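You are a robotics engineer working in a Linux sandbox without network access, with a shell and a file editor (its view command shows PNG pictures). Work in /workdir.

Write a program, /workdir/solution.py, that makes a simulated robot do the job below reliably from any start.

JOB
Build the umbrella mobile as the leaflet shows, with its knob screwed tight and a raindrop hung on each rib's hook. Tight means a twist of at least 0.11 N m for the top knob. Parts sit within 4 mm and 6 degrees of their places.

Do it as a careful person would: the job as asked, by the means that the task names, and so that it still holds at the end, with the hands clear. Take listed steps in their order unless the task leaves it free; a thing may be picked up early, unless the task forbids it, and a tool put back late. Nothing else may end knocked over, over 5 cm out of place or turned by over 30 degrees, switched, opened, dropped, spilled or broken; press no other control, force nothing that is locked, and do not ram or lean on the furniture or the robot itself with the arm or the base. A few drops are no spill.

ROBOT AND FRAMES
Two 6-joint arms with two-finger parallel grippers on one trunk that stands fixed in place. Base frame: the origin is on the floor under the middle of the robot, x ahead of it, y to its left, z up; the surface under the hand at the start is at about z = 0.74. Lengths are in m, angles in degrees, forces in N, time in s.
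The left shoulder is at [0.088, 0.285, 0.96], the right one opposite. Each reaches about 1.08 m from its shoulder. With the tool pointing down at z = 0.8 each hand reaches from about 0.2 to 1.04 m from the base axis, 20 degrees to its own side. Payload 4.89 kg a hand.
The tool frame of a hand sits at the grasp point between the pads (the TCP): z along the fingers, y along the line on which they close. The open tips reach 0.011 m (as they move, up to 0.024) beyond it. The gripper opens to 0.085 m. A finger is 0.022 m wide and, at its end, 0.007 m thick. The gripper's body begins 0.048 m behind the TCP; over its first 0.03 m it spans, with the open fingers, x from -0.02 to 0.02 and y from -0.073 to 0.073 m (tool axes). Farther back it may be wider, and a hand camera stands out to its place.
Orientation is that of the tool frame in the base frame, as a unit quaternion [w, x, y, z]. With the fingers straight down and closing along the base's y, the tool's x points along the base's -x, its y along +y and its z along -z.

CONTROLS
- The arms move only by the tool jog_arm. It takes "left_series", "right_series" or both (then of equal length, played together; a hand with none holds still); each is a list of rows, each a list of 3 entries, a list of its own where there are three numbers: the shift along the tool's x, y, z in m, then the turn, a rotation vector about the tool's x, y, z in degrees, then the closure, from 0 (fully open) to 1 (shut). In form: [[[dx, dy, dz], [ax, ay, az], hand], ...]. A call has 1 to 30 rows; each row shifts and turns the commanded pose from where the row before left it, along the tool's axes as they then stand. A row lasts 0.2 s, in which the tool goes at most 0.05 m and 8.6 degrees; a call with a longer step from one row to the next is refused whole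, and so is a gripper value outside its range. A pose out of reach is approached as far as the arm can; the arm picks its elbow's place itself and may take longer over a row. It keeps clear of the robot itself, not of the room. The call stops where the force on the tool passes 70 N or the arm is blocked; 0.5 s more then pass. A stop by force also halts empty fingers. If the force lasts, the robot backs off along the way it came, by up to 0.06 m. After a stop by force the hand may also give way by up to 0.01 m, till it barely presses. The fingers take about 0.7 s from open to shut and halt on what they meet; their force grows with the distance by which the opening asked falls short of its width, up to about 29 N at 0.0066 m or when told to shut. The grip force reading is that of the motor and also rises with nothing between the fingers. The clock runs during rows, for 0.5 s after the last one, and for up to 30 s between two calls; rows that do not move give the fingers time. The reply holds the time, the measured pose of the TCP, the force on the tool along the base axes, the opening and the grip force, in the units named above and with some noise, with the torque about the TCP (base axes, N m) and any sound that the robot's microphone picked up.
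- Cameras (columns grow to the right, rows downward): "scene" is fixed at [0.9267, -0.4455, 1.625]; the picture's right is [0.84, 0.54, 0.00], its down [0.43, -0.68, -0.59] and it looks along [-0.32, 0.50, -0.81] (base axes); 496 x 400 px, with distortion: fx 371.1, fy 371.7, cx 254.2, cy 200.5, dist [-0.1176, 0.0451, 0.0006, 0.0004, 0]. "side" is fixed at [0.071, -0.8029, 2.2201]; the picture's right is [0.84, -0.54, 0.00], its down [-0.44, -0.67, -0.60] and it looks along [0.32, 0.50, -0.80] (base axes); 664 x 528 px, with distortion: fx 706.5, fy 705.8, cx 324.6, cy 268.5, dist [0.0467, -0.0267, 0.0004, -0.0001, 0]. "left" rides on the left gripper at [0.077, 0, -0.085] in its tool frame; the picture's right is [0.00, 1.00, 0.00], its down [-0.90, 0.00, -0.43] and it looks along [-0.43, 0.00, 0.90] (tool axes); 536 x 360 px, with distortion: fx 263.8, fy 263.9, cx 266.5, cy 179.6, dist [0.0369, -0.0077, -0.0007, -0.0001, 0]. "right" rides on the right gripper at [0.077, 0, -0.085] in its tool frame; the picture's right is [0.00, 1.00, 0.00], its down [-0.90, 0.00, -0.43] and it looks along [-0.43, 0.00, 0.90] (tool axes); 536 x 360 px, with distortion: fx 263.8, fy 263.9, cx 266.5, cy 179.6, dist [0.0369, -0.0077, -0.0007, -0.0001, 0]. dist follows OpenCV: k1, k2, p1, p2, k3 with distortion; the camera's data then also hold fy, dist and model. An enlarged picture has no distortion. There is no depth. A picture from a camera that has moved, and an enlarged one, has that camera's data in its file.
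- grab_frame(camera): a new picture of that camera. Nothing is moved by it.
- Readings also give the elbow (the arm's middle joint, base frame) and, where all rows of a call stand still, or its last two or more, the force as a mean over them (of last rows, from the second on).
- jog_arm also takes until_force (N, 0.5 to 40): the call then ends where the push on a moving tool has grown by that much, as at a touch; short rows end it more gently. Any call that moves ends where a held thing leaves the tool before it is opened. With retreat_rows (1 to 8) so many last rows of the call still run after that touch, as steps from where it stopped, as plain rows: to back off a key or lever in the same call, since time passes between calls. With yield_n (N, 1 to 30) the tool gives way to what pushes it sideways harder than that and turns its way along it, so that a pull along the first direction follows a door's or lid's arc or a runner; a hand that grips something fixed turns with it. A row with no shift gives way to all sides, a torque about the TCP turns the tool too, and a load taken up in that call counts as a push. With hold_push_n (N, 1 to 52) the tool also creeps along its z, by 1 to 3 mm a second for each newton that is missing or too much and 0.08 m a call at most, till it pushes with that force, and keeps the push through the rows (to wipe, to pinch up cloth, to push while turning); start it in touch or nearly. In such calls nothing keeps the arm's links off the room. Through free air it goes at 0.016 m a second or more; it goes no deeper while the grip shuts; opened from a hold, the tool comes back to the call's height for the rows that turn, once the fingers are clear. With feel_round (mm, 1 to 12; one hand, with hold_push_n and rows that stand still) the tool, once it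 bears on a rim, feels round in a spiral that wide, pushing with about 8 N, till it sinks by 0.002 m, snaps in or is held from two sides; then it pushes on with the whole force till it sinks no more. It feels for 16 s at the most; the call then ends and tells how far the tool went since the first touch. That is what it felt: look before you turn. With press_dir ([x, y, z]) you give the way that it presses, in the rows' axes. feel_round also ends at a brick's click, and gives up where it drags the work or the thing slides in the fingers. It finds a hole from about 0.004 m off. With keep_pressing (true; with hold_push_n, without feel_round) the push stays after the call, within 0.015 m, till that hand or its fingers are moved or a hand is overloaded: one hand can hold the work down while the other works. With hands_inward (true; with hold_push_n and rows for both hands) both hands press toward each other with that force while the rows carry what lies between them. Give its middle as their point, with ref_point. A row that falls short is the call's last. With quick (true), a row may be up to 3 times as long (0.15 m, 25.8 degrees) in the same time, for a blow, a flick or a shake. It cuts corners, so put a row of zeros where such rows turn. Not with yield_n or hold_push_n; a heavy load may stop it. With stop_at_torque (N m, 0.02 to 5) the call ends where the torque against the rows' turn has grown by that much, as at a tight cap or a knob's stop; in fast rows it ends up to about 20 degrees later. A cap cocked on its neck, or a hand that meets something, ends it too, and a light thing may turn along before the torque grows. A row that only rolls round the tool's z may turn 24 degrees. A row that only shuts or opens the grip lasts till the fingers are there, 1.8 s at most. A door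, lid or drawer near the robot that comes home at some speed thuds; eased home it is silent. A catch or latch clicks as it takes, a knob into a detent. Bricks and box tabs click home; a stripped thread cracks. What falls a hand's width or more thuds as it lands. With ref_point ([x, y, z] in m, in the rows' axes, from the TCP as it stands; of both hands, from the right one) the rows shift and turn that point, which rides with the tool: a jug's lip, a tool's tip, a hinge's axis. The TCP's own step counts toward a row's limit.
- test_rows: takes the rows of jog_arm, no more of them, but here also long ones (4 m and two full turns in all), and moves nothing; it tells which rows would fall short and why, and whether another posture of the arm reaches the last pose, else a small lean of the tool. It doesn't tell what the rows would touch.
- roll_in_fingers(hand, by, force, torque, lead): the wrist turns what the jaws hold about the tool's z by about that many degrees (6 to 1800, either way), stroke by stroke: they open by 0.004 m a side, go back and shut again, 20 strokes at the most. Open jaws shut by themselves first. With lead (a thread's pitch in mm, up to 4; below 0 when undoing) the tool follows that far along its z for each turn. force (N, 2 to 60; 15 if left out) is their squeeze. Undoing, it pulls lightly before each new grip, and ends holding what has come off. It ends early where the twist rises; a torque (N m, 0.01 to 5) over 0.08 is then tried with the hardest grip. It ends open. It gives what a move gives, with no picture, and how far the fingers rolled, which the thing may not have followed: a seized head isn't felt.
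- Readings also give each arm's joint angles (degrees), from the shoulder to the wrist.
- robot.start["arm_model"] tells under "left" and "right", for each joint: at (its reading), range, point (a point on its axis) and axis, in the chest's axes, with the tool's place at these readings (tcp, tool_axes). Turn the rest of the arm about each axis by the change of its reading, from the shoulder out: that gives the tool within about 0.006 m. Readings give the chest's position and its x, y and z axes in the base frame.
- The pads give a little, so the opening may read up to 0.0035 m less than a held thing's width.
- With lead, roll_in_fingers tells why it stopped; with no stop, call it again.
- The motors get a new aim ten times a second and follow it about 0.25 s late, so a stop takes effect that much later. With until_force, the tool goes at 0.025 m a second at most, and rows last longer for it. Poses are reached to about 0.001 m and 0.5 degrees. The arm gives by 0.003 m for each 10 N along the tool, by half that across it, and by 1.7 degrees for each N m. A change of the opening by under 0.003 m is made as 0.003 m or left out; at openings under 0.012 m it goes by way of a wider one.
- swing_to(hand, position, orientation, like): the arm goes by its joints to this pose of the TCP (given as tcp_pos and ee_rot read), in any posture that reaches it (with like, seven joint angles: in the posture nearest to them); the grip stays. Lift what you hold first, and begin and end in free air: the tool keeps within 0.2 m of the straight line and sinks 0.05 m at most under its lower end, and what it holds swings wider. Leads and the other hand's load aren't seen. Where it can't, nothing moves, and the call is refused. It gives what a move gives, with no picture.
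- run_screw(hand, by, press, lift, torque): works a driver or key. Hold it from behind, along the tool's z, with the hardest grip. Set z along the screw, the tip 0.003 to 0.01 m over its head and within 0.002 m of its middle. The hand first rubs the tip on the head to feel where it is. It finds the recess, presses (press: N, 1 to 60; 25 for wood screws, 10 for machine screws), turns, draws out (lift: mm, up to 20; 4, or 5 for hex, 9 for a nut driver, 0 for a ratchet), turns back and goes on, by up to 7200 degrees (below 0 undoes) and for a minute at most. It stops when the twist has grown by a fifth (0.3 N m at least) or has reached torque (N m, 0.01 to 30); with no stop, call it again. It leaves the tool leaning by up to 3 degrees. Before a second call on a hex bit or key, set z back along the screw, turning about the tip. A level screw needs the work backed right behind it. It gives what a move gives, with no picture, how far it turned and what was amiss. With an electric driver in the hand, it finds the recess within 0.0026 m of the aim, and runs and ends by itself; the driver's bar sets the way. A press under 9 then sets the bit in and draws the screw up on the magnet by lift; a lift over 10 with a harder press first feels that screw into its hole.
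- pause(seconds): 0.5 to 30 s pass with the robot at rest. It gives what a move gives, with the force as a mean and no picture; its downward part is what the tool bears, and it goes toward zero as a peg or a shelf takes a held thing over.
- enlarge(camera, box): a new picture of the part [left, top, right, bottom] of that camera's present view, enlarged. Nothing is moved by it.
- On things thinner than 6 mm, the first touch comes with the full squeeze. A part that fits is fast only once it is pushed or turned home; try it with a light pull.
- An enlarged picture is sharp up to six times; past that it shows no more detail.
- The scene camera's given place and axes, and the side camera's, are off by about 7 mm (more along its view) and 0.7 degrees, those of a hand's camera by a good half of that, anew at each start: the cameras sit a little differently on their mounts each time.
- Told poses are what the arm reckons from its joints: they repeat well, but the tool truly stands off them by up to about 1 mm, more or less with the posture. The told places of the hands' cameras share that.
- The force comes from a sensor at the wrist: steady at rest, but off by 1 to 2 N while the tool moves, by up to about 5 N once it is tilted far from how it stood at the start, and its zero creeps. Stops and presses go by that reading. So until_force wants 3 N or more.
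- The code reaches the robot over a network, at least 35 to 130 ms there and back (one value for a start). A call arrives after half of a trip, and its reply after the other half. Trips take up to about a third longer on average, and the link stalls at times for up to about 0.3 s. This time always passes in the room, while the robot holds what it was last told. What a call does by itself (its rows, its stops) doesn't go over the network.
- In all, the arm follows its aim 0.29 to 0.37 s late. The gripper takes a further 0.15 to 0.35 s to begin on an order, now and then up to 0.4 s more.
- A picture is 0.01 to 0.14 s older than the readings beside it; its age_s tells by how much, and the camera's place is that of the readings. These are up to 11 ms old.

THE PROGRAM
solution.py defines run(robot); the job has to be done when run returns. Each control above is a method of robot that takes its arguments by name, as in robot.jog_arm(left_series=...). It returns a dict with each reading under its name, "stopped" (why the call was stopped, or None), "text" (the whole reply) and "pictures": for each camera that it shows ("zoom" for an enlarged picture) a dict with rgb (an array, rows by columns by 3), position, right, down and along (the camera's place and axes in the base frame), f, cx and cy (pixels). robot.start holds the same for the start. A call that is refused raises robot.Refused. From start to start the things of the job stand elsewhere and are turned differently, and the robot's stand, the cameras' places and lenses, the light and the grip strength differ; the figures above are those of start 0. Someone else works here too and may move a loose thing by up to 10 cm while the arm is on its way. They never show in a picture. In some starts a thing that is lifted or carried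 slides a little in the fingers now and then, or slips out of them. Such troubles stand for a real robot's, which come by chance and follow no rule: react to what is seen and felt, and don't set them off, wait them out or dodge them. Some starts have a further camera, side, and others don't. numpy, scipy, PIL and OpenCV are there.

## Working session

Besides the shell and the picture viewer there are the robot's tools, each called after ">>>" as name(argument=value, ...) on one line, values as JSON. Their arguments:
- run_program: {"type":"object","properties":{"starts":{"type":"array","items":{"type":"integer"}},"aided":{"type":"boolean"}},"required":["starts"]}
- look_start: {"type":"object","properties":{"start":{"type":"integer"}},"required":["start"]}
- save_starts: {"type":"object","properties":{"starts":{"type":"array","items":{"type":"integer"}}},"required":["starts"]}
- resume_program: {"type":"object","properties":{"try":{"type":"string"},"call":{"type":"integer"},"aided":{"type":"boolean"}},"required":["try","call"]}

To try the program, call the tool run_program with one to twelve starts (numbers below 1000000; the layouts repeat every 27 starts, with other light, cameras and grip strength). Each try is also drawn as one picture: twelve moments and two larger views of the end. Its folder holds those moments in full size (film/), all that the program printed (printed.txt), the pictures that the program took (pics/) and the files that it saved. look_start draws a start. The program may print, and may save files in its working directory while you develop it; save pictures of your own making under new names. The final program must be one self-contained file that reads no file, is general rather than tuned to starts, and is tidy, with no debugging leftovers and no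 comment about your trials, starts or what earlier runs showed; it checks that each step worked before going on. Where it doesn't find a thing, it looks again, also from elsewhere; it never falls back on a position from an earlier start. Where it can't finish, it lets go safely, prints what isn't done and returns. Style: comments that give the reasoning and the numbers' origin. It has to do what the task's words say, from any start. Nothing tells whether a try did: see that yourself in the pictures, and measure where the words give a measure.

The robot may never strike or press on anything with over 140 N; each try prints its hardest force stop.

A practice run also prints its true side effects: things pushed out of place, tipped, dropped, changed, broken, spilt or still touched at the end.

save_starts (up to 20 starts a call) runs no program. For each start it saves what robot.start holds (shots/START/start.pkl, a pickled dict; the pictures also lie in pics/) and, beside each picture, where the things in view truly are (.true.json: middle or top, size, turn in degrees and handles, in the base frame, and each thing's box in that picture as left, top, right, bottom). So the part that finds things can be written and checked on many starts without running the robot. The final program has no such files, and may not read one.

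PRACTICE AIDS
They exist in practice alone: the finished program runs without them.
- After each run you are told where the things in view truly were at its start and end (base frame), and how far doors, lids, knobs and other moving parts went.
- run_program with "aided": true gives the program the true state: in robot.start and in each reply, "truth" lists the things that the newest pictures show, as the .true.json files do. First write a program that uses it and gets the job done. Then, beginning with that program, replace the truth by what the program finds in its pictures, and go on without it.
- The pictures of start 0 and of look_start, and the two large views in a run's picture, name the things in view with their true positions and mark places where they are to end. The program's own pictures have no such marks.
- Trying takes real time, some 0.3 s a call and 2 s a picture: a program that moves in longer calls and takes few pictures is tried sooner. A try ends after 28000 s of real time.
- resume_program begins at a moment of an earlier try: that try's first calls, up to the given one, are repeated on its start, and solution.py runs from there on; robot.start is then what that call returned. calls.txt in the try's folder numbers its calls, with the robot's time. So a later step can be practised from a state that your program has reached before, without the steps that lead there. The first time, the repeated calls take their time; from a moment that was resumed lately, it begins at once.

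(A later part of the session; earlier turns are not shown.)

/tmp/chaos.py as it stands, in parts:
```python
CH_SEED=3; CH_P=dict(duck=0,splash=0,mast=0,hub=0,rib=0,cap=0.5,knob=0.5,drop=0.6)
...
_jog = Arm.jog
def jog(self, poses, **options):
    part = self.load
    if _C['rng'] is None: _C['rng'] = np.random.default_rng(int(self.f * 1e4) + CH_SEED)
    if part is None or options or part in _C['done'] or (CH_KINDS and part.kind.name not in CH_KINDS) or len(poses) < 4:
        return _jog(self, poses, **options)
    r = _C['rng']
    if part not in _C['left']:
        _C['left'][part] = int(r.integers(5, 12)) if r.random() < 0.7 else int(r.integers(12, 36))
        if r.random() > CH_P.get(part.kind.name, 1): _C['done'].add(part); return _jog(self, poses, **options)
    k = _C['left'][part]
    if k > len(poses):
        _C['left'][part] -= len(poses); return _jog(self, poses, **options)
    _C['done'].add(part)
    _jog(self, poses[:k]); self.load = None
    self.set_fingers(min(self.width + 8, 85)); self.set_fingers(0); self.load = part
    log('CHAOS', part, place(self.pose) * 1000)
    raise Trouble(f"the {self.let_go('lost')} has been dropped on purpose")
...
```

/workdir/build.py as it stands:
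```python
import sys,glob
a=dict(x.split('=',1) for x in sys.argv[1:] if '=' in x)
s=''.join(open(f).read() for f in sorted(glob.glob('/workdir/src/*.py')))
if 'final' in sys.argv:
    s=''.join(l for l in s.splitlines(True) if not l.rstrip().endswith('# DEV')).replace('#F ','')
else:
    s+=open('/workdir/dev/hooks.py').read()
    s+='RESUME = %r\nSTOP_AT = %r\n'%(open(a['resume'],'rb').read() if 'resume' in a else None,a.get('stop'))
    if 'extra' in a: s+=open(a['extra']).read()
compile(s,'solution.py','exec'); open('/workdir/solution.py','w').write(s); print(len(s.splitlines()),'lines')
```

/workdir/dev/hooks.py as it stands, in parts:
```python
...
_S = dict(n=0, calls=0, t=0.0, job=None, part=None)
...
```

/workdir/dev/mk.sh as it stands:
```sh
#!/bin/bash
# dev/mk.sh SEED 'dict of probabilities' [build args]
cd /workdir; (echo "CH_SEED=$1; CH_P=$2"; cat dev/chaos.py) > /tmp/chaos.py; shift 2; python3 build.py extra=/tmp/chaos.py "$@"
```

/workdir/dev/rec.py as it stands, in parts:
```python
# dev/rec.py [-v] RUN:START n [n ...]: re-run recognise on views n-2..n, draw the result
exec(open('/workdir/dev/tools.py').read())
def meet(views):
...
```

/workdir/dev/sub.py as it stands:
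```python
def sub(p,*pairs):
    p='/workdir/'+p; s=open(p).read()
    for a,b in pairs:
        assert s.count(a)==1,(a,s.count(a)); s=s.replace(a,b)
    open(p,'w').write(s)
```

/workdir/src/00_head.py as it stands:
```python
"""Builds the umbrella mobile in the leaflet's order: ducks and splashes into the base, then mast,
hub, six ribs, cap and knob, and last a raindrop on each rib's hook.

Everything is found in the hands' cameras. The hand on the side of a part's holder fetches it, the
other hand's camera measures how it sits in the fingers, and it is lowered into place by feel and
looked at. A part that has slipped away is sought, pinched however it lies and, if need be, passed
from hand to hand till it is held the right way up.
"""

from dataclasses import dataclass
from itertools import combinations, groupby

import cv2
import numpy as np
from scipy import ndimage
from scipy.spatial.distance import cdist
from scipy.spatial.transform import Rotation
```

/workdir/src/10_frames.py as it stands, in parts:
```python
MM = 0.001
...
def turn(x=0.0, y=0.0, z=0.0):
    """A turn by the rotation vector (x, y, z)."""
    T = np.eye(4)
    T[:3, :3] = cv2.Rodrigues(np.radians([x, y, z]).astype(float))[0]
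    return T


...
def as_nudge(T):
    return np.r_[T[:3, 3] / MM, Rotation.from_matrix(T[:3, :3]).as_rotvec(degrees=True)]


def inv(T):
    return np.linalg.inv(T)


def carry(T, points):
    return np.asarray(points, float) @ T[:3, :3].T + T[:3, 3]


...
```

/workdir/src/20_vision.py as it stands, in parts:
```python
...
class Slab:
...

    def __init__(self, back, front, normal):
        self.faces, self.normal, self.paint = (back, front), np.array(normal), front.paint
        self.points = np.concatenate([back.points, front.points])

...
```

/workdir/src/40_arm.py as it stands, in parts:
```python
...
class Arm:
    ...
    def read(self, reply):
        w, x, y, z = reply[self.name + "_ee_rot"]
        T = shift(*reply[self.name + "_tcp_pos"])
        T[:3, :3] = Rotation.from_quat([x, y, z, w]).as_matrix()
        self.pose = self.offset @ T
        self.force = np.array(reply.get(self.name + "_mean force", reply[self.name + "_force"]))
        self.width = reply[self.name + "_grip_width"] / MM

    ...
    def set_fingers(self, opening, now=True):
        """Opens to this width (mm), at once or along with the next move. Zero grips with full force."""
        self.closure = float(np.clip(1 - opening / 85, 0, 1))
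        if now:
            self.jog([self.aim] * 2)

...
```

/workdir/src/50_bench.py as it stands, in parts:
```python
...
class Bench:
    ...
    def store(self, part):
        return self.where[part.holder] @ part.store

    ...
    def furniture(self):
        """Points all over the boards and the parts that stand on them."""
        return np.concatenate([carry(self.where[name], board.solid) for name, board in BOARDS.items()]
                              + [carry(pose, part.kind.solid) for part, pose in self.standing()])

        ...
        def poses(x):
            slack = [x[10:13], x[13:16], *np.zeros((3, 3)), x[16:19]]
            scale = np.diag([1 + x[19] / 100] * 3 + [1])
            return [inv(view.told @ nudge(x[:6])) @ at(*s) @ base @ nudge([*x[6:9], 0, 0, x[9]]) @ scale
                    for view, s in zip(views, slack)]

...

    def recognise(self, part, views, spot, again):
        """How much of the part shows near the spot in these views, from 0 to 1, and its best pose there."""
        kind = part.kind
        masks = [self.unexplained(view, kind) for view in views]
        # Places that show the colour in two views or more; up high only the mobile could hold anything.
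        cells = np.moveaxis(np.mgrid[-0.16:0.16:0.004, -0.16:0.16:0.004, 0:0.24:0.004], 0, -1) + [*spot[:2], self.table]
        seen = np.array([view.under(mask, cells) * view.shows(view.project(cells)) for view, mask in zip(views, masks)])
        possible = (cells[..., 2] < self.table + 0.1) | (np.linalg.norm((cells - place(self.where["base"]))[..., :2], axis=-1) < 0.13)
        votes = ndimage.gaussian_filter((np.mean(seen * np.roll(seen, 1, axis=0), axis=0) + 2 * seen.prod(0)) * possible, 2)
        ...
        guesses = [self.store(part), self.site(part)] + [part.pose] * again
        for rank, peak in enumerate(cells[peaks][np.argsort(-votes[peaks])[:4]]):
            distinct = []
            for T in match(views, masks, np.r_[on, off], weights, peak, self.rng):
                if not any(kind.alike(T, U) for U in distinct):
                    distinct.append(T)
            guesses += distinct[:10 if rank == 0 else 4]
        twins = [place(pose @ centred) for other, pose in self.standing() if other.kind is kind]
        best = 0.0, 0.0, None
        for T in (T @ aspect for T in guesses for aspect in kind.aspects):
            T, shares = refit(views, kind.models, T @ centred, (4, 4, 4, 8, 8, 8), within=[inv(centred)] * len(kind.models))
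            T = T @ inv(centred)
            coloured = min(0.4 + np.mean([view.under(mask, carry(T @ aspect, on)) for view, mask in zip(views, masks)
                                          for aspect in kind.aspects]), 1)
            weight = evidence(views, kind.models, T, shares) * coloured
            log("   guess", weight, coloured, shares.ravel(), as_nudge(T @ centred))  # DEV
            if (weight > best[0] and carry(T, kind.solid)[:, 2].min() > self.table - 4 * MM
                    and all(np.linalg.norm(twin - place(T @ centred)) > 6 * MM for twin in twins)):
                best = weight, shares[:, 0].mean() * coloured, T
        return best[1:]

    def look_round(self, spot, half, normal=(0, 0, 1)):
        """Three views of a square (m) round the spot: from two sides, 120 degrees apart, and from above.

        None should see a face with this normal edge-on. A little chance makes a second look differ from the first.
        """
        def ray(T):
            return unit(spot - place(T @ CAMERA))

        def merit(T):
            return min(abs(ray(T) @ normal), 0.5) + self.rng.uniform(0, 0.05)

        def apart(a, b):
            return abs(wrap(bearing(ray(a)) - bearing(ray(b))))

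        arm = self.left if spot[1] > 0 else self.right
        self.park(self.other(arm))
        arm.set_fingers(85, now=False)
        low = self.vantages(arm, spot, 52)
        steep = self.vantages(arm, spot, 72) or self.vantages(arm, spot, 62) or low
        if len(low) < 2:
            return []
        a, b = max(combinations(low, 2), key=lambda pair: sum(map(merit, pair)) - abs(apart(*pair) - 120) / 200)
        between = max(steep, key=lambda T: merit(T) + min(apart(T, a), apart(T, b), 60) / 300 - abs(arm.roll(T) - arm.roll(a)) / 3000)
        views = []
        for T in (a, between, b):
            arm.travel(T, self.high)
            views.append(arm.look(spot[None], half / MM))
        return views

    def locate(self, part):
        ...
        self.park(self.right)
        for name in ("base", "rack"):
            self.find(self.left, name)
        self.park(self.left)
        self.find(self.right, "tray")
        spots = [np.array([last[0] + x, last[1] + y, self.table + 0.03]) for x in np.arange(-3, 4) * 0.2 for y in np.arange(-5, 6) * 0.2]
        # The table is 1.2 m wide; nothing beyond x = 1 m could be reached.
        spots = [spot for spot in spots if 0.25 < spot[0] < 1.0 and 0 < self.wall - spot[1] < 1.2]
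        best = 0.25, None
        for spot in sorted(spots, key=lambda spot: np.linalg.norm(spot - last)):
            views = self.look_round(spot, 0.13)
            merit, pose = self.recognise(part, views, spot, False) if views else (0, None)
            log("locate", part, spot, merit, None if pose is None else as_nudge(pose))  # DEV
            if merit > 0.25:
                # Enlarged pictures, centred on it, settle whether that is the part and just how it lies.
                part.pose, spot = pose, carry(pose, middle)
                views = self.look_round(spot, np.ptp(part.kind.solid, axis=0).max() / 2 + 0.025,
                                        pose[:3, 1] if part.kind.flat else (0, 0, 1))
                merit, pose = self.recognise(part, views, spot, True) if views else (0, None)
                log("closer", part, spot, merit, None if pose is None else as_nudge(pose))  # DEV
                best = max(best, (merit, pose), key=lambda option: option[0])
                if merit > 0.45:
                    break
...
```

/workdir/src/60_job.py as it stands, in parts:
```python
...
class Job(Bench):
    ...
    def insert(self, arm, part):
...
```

View /workdir/v/a.png

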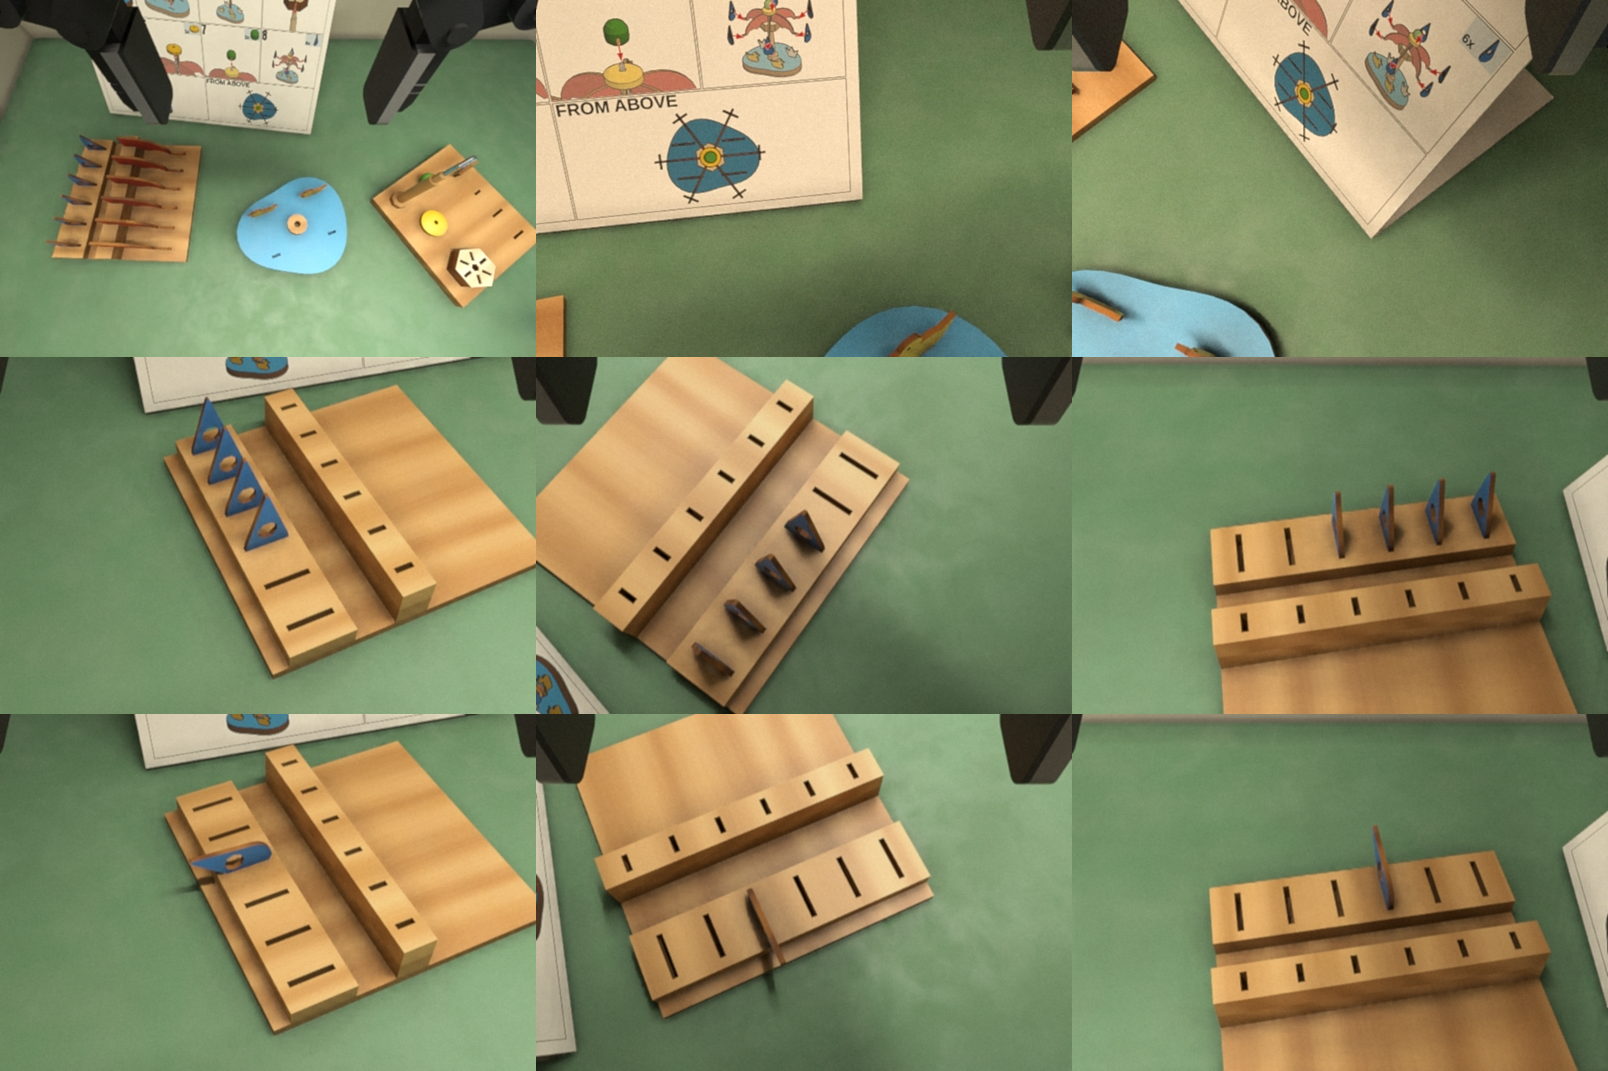

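```bash
cd /workdir && for s in 109 114 116 118 121; do echo == $s; grep -E "CHAOS|slipped|closer|gather|TROUBLE|pass |drag |bore \[|confirm knob" runs/023_start$s/log.txt | grep -v "on purpose" | sed -E 's/^c[0-9]+ (p[0-9]+) t[0-9]+/\1/; s/ +/ /g' | sed -E 's/(gather [a-z]+ ?[0-9]? [0-9]+ [-0-9.e]+ [0-9.]+) \[.*\]/\1/; s/(pass [a-z]+ ?[0-9]? [0-9]+ [-0-9.e]+ [0-9.]+) \[.*\]/\1/; s/(closer.*\] [0-9.]+) \[.*/\1/' | tr '\n' ';' | sed 's/p[0-9]* CHAOS/\nCHAOS/g; s/TROUBLE the//g'; echo; done | cut -c1-700
```

```text
== 109
p74  knob has slipped out of the fingers;p83 closer knob [ 0.84 -0.28 0.77] 0.708;p83 gather knob 708 0.000651 25.5 True;p87 bore [0.27 0.01 0.96] [ 0. -0. 1.];p95 confirm knob left [1.16 0.11] [[0.75]] 1;
CHAOS drop 1 [ 596.7 355.4 1000.3];p105 closer drop 1 [0.57 0.37 0.76] 0.971;p105 gather drop 1 258 2.2 33.8 False;p107 pass drop 1 19 0.454 4 108 -9.98;
CHAOS drop 2 [ 628.6 338.8 1001.1];p121 closer drop 2 [0.63 0.34 0.77] 0.663;p121 gather drop 2 105 0.117 4 True;
CHAOS drop 3 [660. 321.7 854.7];p135 closer drop 3 [0.66 0.32 0.77] 0.602;p135 gather drop 3 108 0.124 4 True;
CHAOS drop 4 [692.2 304.2 963.9];p149 closer drop 4 [0.68 0.31 0.79] 0.737;p149 gather drop 4 158 0.443 4 True;
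CHAOS drop 6 [ 755.6 270.6 1000.9];p168 closer drop 6 [0.91 0.24 0.79] 0.252;p177 closer drop 6 [0.92 0.21 0.79] 0 None;p186 closer drop 6 [0.88 0.42 0.77] 0.256;p198 closer drop 6 [0.93 0.21 0.78] 0 None;p204 closer drop 6 [0.88 0.41 0.77] 0 None;p249 gather drop 6 164 3.76 34.5 False;p249  fingers met something on their way to the drop 6;p258 closer drop 6 [0.89 0.41 0.77] 0 None;p264 closer drop 6 [0.74 0.28 0.78] 0.631;p264 gather drop 6 160 1.29 4 True;
== 114
p84 confirm knob left [1.12 0.14] [[0.71]] 1;
CHAOS drop 1 [ 736.8 397.8 1000.7];p106 closer drop 1 [1.01 0.36 0.77] 0 None;p118 closer drop 1 [1.01 0.18 0.77] 0.322;p142 closer drop 1 [1.01 0.15 0.77] 0 None;p169 gather drop 1 101 0.517 4 True;p169  fingers missed the drop 1;p178 closer drop 1 [1.01 0.15 0.79] 0.25;p187 closer drop 1 [1. 0.14 0.79] 0.314;p193 closer drop 1 [1.01 0.36 0.77] 0 None;p223 closer drop 1 [0.74 0.4 0.78] 0.547;p223 gather drop 1 95 0.407 4 True;
CHAOS drop 2 [ 772.7 402.7 1001.4];p249 closer drop 2 [1.01 0.36 0.77] 0.255;p261 closer drop 2 [1.01 0.36 0.77] 0 None;p285 closer drop 2 [1.01 0.16 0.82] 0.292;p312 gather drop 2 170 2.23 33.8 False;p312  fingers met something on their way to the drop 2;p342 closer drop 2 [0.77 0.41 0.77] 0.498;p342 gather drop 2 116 2.55 4 False;p343 pass drop 2 15 0.345 4 -69.9 70.3;
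CHAOS drop 3 [808.5 408.9 854.6];p406  drop 3 is not to be seen;
CHAOS drop 4 [843.8 414.9 964.4];p416 closer drop 4 [1.01 0.36 0.77] 0.264;p422 closer drop 4 [1.01 0.17 0.78] 0 None;p428 closer drop 4 [0.81 0.41 0.77] 0.523;p428 gather drop 4 94 0.293 4 True;
CHAOS drop 6 [ 913.7 427.3 1001.4];p447 closer drop 6 [0.91 0.43 0.77] 0.575;p447 gather drop 6 11 2.34 4 False;p448 pass drop 6 166 6.69 4 -75.2 75.4;p449 pass drop 6 27 0.33 4 75.5 -76.1;p510  drop 3 is not to be seen;p567  drop 3 is not to be seen;p624  drop 3 is not to be seen;
== 116
p82 confirm knob left [1.54 0.14] [[0.78]] 1;
CHAOS drop 1 [ 617.1 367.7 1001.9];p95 closer drop 1 [0.99 0.35 0.77] 0 None;p110 closer drop 1 [0.99 0.14 0.81] 0.349;p146 gather drop 1 31 1.77 4 True;p146  fingers met something on their way to the drop 1;p155 closer drop 1 [1.04 0.13 0.79] 0.255;p164 closer drop 1 [1.02 0.34 0.78] 0 None;p197 closer drop 1 [0.62 0.36 0.77] 0.526;p197 gather drop 1 137 1.72 4 True;
CHAOS drop 2 [ 648.8 385.3 1002.1];p211 closer drop 2 [0.65 0.39 0.78] 0.615;p211 gather drop 2 106 0.193 4 True;
CHAOS drop 3 [680.4 404.5 854. ];p237 closer drop 3 [1.02 0.34 0.77] 0.3;p249 closer drop 3 [1.02 0.15 0.78] 0.28;p261 closer drop 3 [ 0.62 -0.01 0.78] 0 None;p276 closer drop 3 [1.03 0.12 0.79] 0.354;p303 gather drop 3 8 3.75 37 False;p303  fingers missed the drop 3;p318 closer drop 3 [0.68 0.4 0.78] 0.649;p318 gather drop 3 104 0.544 4 True;
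CHAOS drop 4 [712.7 423.5 965.2];p332 closer drop 4 [0.69 0.41 0.76] 0.976;p332 gather drop 4 253 2.27 33.8 False;p334 pass drop 4 20 0.538 4 91.9 -10.9;
CHAOS drop 6 [ 775.5 460. 1001.3];p353 closer drop 6 [0.75 0.45 0.76] 0.997;p353 gather drop 6 281 2.27 33.8 False;p355 pass drop 6 20 0.327 4 91.8 -10.9;
== 118
p85 confirm knob left [1.38 0.53] [[0.79]] 1;
CHAOS drop 1 [ 756.6 413.8 1000.9];p95 closer drop 1 [0.77 0.41 0.78] 0.833;p95 gather drop 1 127 2.8 33.9 False;p97 pass drop 1 12 0.133 4 -70.8 -17.3;
CHAOS drop 2 [ 794. 411.7 1001.1];p111 closer drop 2 [0.77 0.41 0.76] 0.99;p111 gather drop 2 236 2.28 33.8 False;p113 pass drop 2 19 0.337 4 99.6 -10.7;
CHAOS drop 3 [835.8 410.1 853.8];p127 closer drop 3 [0.81 0.41 0.76] 0.795;p127 gather drop 3 187 2.32 33.9 False;p129 pass drop 3 19 0.278 4 112 -10.4;
CHAOS drop 4 [877.8 407.2 964. ];p143 closer drop 4 [0.85 0.41 0.76] 0.901;p143 gather drop 4 185 2.29 33.8 False;p145 pass drop 4 19 0.45 4 99.6 -11;
CHAOS drop 6 [ 949.1 400.2 1000.9];p165 closer drop 6 [0.92 0.4 0.76] 0.931;p165 gather drop 6 137 3.08 34.1 False;p167 pass drop 6 6 0.721 4 137 -5.52;
== 121
p57  rib 4 has slipped out of the fingers;p66 closer rib 4 [0.87 0.24 0.75] 0.918;p66 gather rib 4 98 2.02 37.8 False;p68 pass rib 4 20 0.599 4 52 -8.31;p95 confirm knob left [0.64 0.06] [[0.78]] 1;
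CHAOS drop 1 [ 760. 327.9 1001.6];p105 closer drop 1 [0.79 0.31 0.77] 0.925;p105 gather drop 1 2 3.62 33.7 False;p107 pass drop 1 20 0.0968 4 -49.1 -9.9;
CHAOS drop 2 [ 794.7 339.9 1001.7];p122 closer drop 2 [0.77 0.33 0.76] 0.894;p122 gather drop 2 268 2.27 33.8 False;p124 pass drop 2 20 0.366 4 91.5 -10.7;
CHAOS drop 3 [828.3 350.6 853.9];p138 closer drop 3 [0.83 0.35 0.78] 0.728;p138 gather drop 3 53 0.221 4 True;p138  drop 3 has slipped out of the fingers;p147 closer drop 3 [0.75 0.12 0.74] 0.635;p147 gather drop 3 94 2.74 33.8 False;p149 pass drop 3 22 0.416 4 76.6 -1.42;
CHAOS drop 4 [862.8 361.9 965. ];p163 closer drop 4 [0.84 0.34 0.76] 0.971;p163 gather drop 4 261 2.33 33.8 False;p165 pass drop 4 20 0.452 4 91.7 -10.1;
CHAOS drop 6 [ 932.9 382.8 1002.1];p184 closer drop 6 [0.91 0.37 0.77] 0.928;p184 gather drop 6 177 2.28 33.8 False;p186 pass drop 6 20 0.525 4 91.7 -10;
```

```bash
cd /workdir && cat > /tmp/e.py <<'E'
import sys; sys.path.insert(0,'/workdir/dev')
from sub import sub
sub('src/50_bench.py',
('''    def recognise(self, part, views, spot, again):''','''    def rests(self, kind, T, furniture):
        """Whether a part at this pose touches the furniture or lies on the table; a plate would lie flat there.

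        The leaflet's drawings of the parts do neither.
        """
        solid = carry(T, kind.solid)
        height = solid[:, 2].mean() - 4 * MM if kind.flat else solid[:, 2].min()
        return height < self.table + 5 * MM or furniture.query(solid, distance_upper_bound=5 * MM)[0].min() < 5 * MM

    def recognise(self, part, views, spot, again):'''),
('''        best = 0.0, 0.0, None
        for T in''','''        best, furniture = (0.0, 0.0, None), KDTree(self.furniture())
        for T in'''),
('''                                          for aspect in kind.aspects]), 1)
''','''                                          for aspect in kind.aspects]), 1)
            coloured *= 1 if self.rests(kind, T, furniture) else 0.6
'''),
('''        best = 0.25, None
        for spot in sorted(spots, key=lambda spot: np.linalg.norm(spot - last)):
            views = self.look_round(spot, 0.13)
''','''        # A plate that stands on edge mostly does so in a slot of its holder. Later searches try other sides.
        normal = (turn(z=self.rng.uniform(0, 180) * (self.attempt >= 4)) @ self.store(part))[:3, 1]
        best = 0.3, None
        for spot in sorted(spots, key=lambda spot: np.linalg.norm(spot - last)):
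            views = self.look_round(spot, 0.13, normal)
'''),
('''            if merit > 0.25:
                # Enlarged''','''            if merit > 0.18:
                # Enlarged'''),
('''normal=(0, 0, 1)):''','''normal):'''),
)
sub('src/00_head.py',('''from scipy.spatial.distance''','''from scipy.spatial import KDTree
from scipy.spatial.distance'''))
sub('dev/chaos.py',("int(self.f * 1e4) + CH_SEED","int(abs(_S['job'].where['base'][0, 3] * 1e3 + _S['job'].where['rack'][0, 3] * 1e5)) + CH_SEED"))
E
python3 /tmp/e.py; cat dev/rec.py; grep -h "closer" runs/0{19,20,21}_*/log.txt | sed -E 's/.*closer ([a-z]+) ?[0-9]? \[.*\] ([0-9.]+) .*/\1 \2/' | awk '$2<0.55 && $2>0' | sort | tr '\n' ';'
```

```text
# dev/rec.py [-v] RUN:START n [n ...]: re-run recognise on views n-2..n, draw the result
exec(open('/workdir/dev/tools.py').read())
def meet(views):
    A=0;b=0
    for v in views:
        d=unit(v.pose[:3,:3]@np.r_[(v.size/2-v.centre)/v.f,1]); M=np.eye(3)-np.outer(d,d); A=A+M; b=b+M@place(v.pose)
    return np.linalg.solve(A,b)
def rec(run,n):
    views=[q(run,k) for k in (n-2,n-1,n)]; v=views[-1]; close=v.f>900
    t=time.time(); merit,T=v.job.recognise(v.part,views,meet(views),close)
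    return views,merit,T,time.time()-t
if __name__=='__main__' and len(sys.argv)>1:
    QUIET='-v' not in sys.argv; ims=[]
    for a in sys.argv[1:]:
        if a=='-v': continue
        if ':' in a: run=a; continue
        views,merit,T,t=rec(run,int(a)); part=views[-1].part
        print(run,a,part,'%.2f'%merit,None if T is None else as_nudge(T@shift(*part.kind.solid.mean(0))),'%.1fs'%t)
        ims+=[overlay(v,[] if T is None else [(T,m) for m in part.kind.models],float(os.environ.get('S',0.6))) for v in views]
    tile(ims,int(os.environ.get('C',6)))
cap 0.347;cap 0.492;cap 0.498;cap 0.545;duck 0.514;duck 0.536;hub 0.0873;hub 0.175;hub 0.194;hub 0.281;knob 0.416;knob 0.484;rib 0.143;rib 0.147;rib 0.148;rib 0.153;rib 0.154;rib 0.158;rib 0.161;rib 0.162;rib 0.167;rib 0.171;rib 0.175;rib 0.183;rib 0.523;splash 0.281;splash 0.288;splash 0.291;splash 0.323;
```

```bash
cd /workdir && grep -H "closer" runs/0{19,20,21}_*/log.txt | grep -E "closer (cap|splash|hub|knob)" | sed -E 's/ +/ /g' | awk -F'\\] ' '{split($2,a," "); if (a[1]<0.45 && a[1]>0.2) print}' | cut -c1-170; python3 dev/rec.py 023:114 118 187 285 416 023:116 110 276 023:109 168 186
```

```text
runs/019_start58/log.txt:c118 p35 t256 closer splash 1 [ 0.55 -0.28 0.79] 0.323 [ 500.05 -289.9 784.7 -116.89 110.23 -24.18]
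runs/019_start58/log.txt:c146 p44 t328 closer splash 1 [ 0.51 -0.28 0.79] 0.288 [ 553.19 -306.74 782.53 -102.36 -64.19 -16.88]
runs/019_start58/log.txt:c175 p53 t403 closer splash 1 [ 0.51 -0.28 0.77] 0.291 [ 503.13 -300.79 781.85 -73.89 58.93 56.89]
runs/019_start58/log.txt:c203 p62 t481 closer splash 1 [ 0.51 -0.28 0.77] 0.281 [ 503.9 -301.05 786.66 -111.33 71.91 3.91]
runs/019_start58/log.txt:c469 p152 t1148 closer hub [ 0.54 -0.29 0.79] 0.281 [ 533.81 -287.12 779.97 149.94 77.14 -60.43]
runs/021_start81/log.txt:c587 p142 t1384 closer knob [ 0.77 -0.09 0.75] 0.416 [785.29 -91.64 750.73 15.58 -81.31 0.96]
runs/021_start88/log.txt:c676 p185 t1555 closer cap [ 0.7 -0.2 0.77] 0.347 [ 704.06 -202.13 760.17 -1.41 -3.24 -76.21]
023:114 118 drop 1 0.16 [1032.25  153.5   763.34   -4.27   20.66  160.33] 2.7s
023:114 187 drop 1 0.18 [1015.03  151.45  768.64 -123.27  -30.4    -6.25] 2.0s
023:114 285 drop 2 0.16 [1007.87  155.28  780.97  -73.53  -65.08  -36.03] 2.5s
023:114 416 drop 4 0.16 [1005.77  359.95  773.76 -105.69  -62.04  -48.66] 1.2s
023:116 110 drop 1 0.23 [985.7  159.04 774.87  49.27 -60.79  53.67] 2.5s
023:116 276 drop 3 0.24 [1032.83  152.47  763.67  -36.33  148.39  -76.54] 2.5s
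023:109 168 drop 6 0.00 None 1.9s
023:109 186 drop 6 0.15 [882.84 413.57 773.02 -73.68 107.13  66.24] 1.3s
```

```bash
cd /workdir && python3 - <<'E'
import sys; sys.path.insert(0,'/workdir/dev')
from sub import sub
sub('dev/chaos.py',
('''int(r.integers(5, 12)) if r.random() < 0.7 else int(r.integers(12, 36))''','''int(r.integers(3, 12)) if r.random() < 0.45 else int(r.integers(12, 34))'''),
('''    _jog(self, poses[:k]); self.load = None
    self.set_fingers(min(self.width + 8, 85)); self.set_fingers(0); self.load = part
''','''    poses = poses[:min(k + 1, 30)]; wide = 1 - min(self.width + 10, 85) / 85
    steps = [as_nudge(inv(a) @ b) for a, b in zip([self.aim] + poses, poses)]
    rows = [[(s[:3] * MM).tolist(), s[3:].tolist(), wide if i >= len(steps) - 4 else self.closure] for i, s in enumerate(steps)]
    self.read(self.robot.jog_arm(**{self.name + "_series": rows})); self.aim = self.pose; self.load = None; self.closure = wide
    self.jog([self.aim] * 2); self.set_fingers(0); self.load = part
'''))
E
dev/mk.sh 5 "dict(duck=0.7,splash=0.8,mast=0.5,hub=0.6)" stop="rib 1"
```

```text
2060 lines
```

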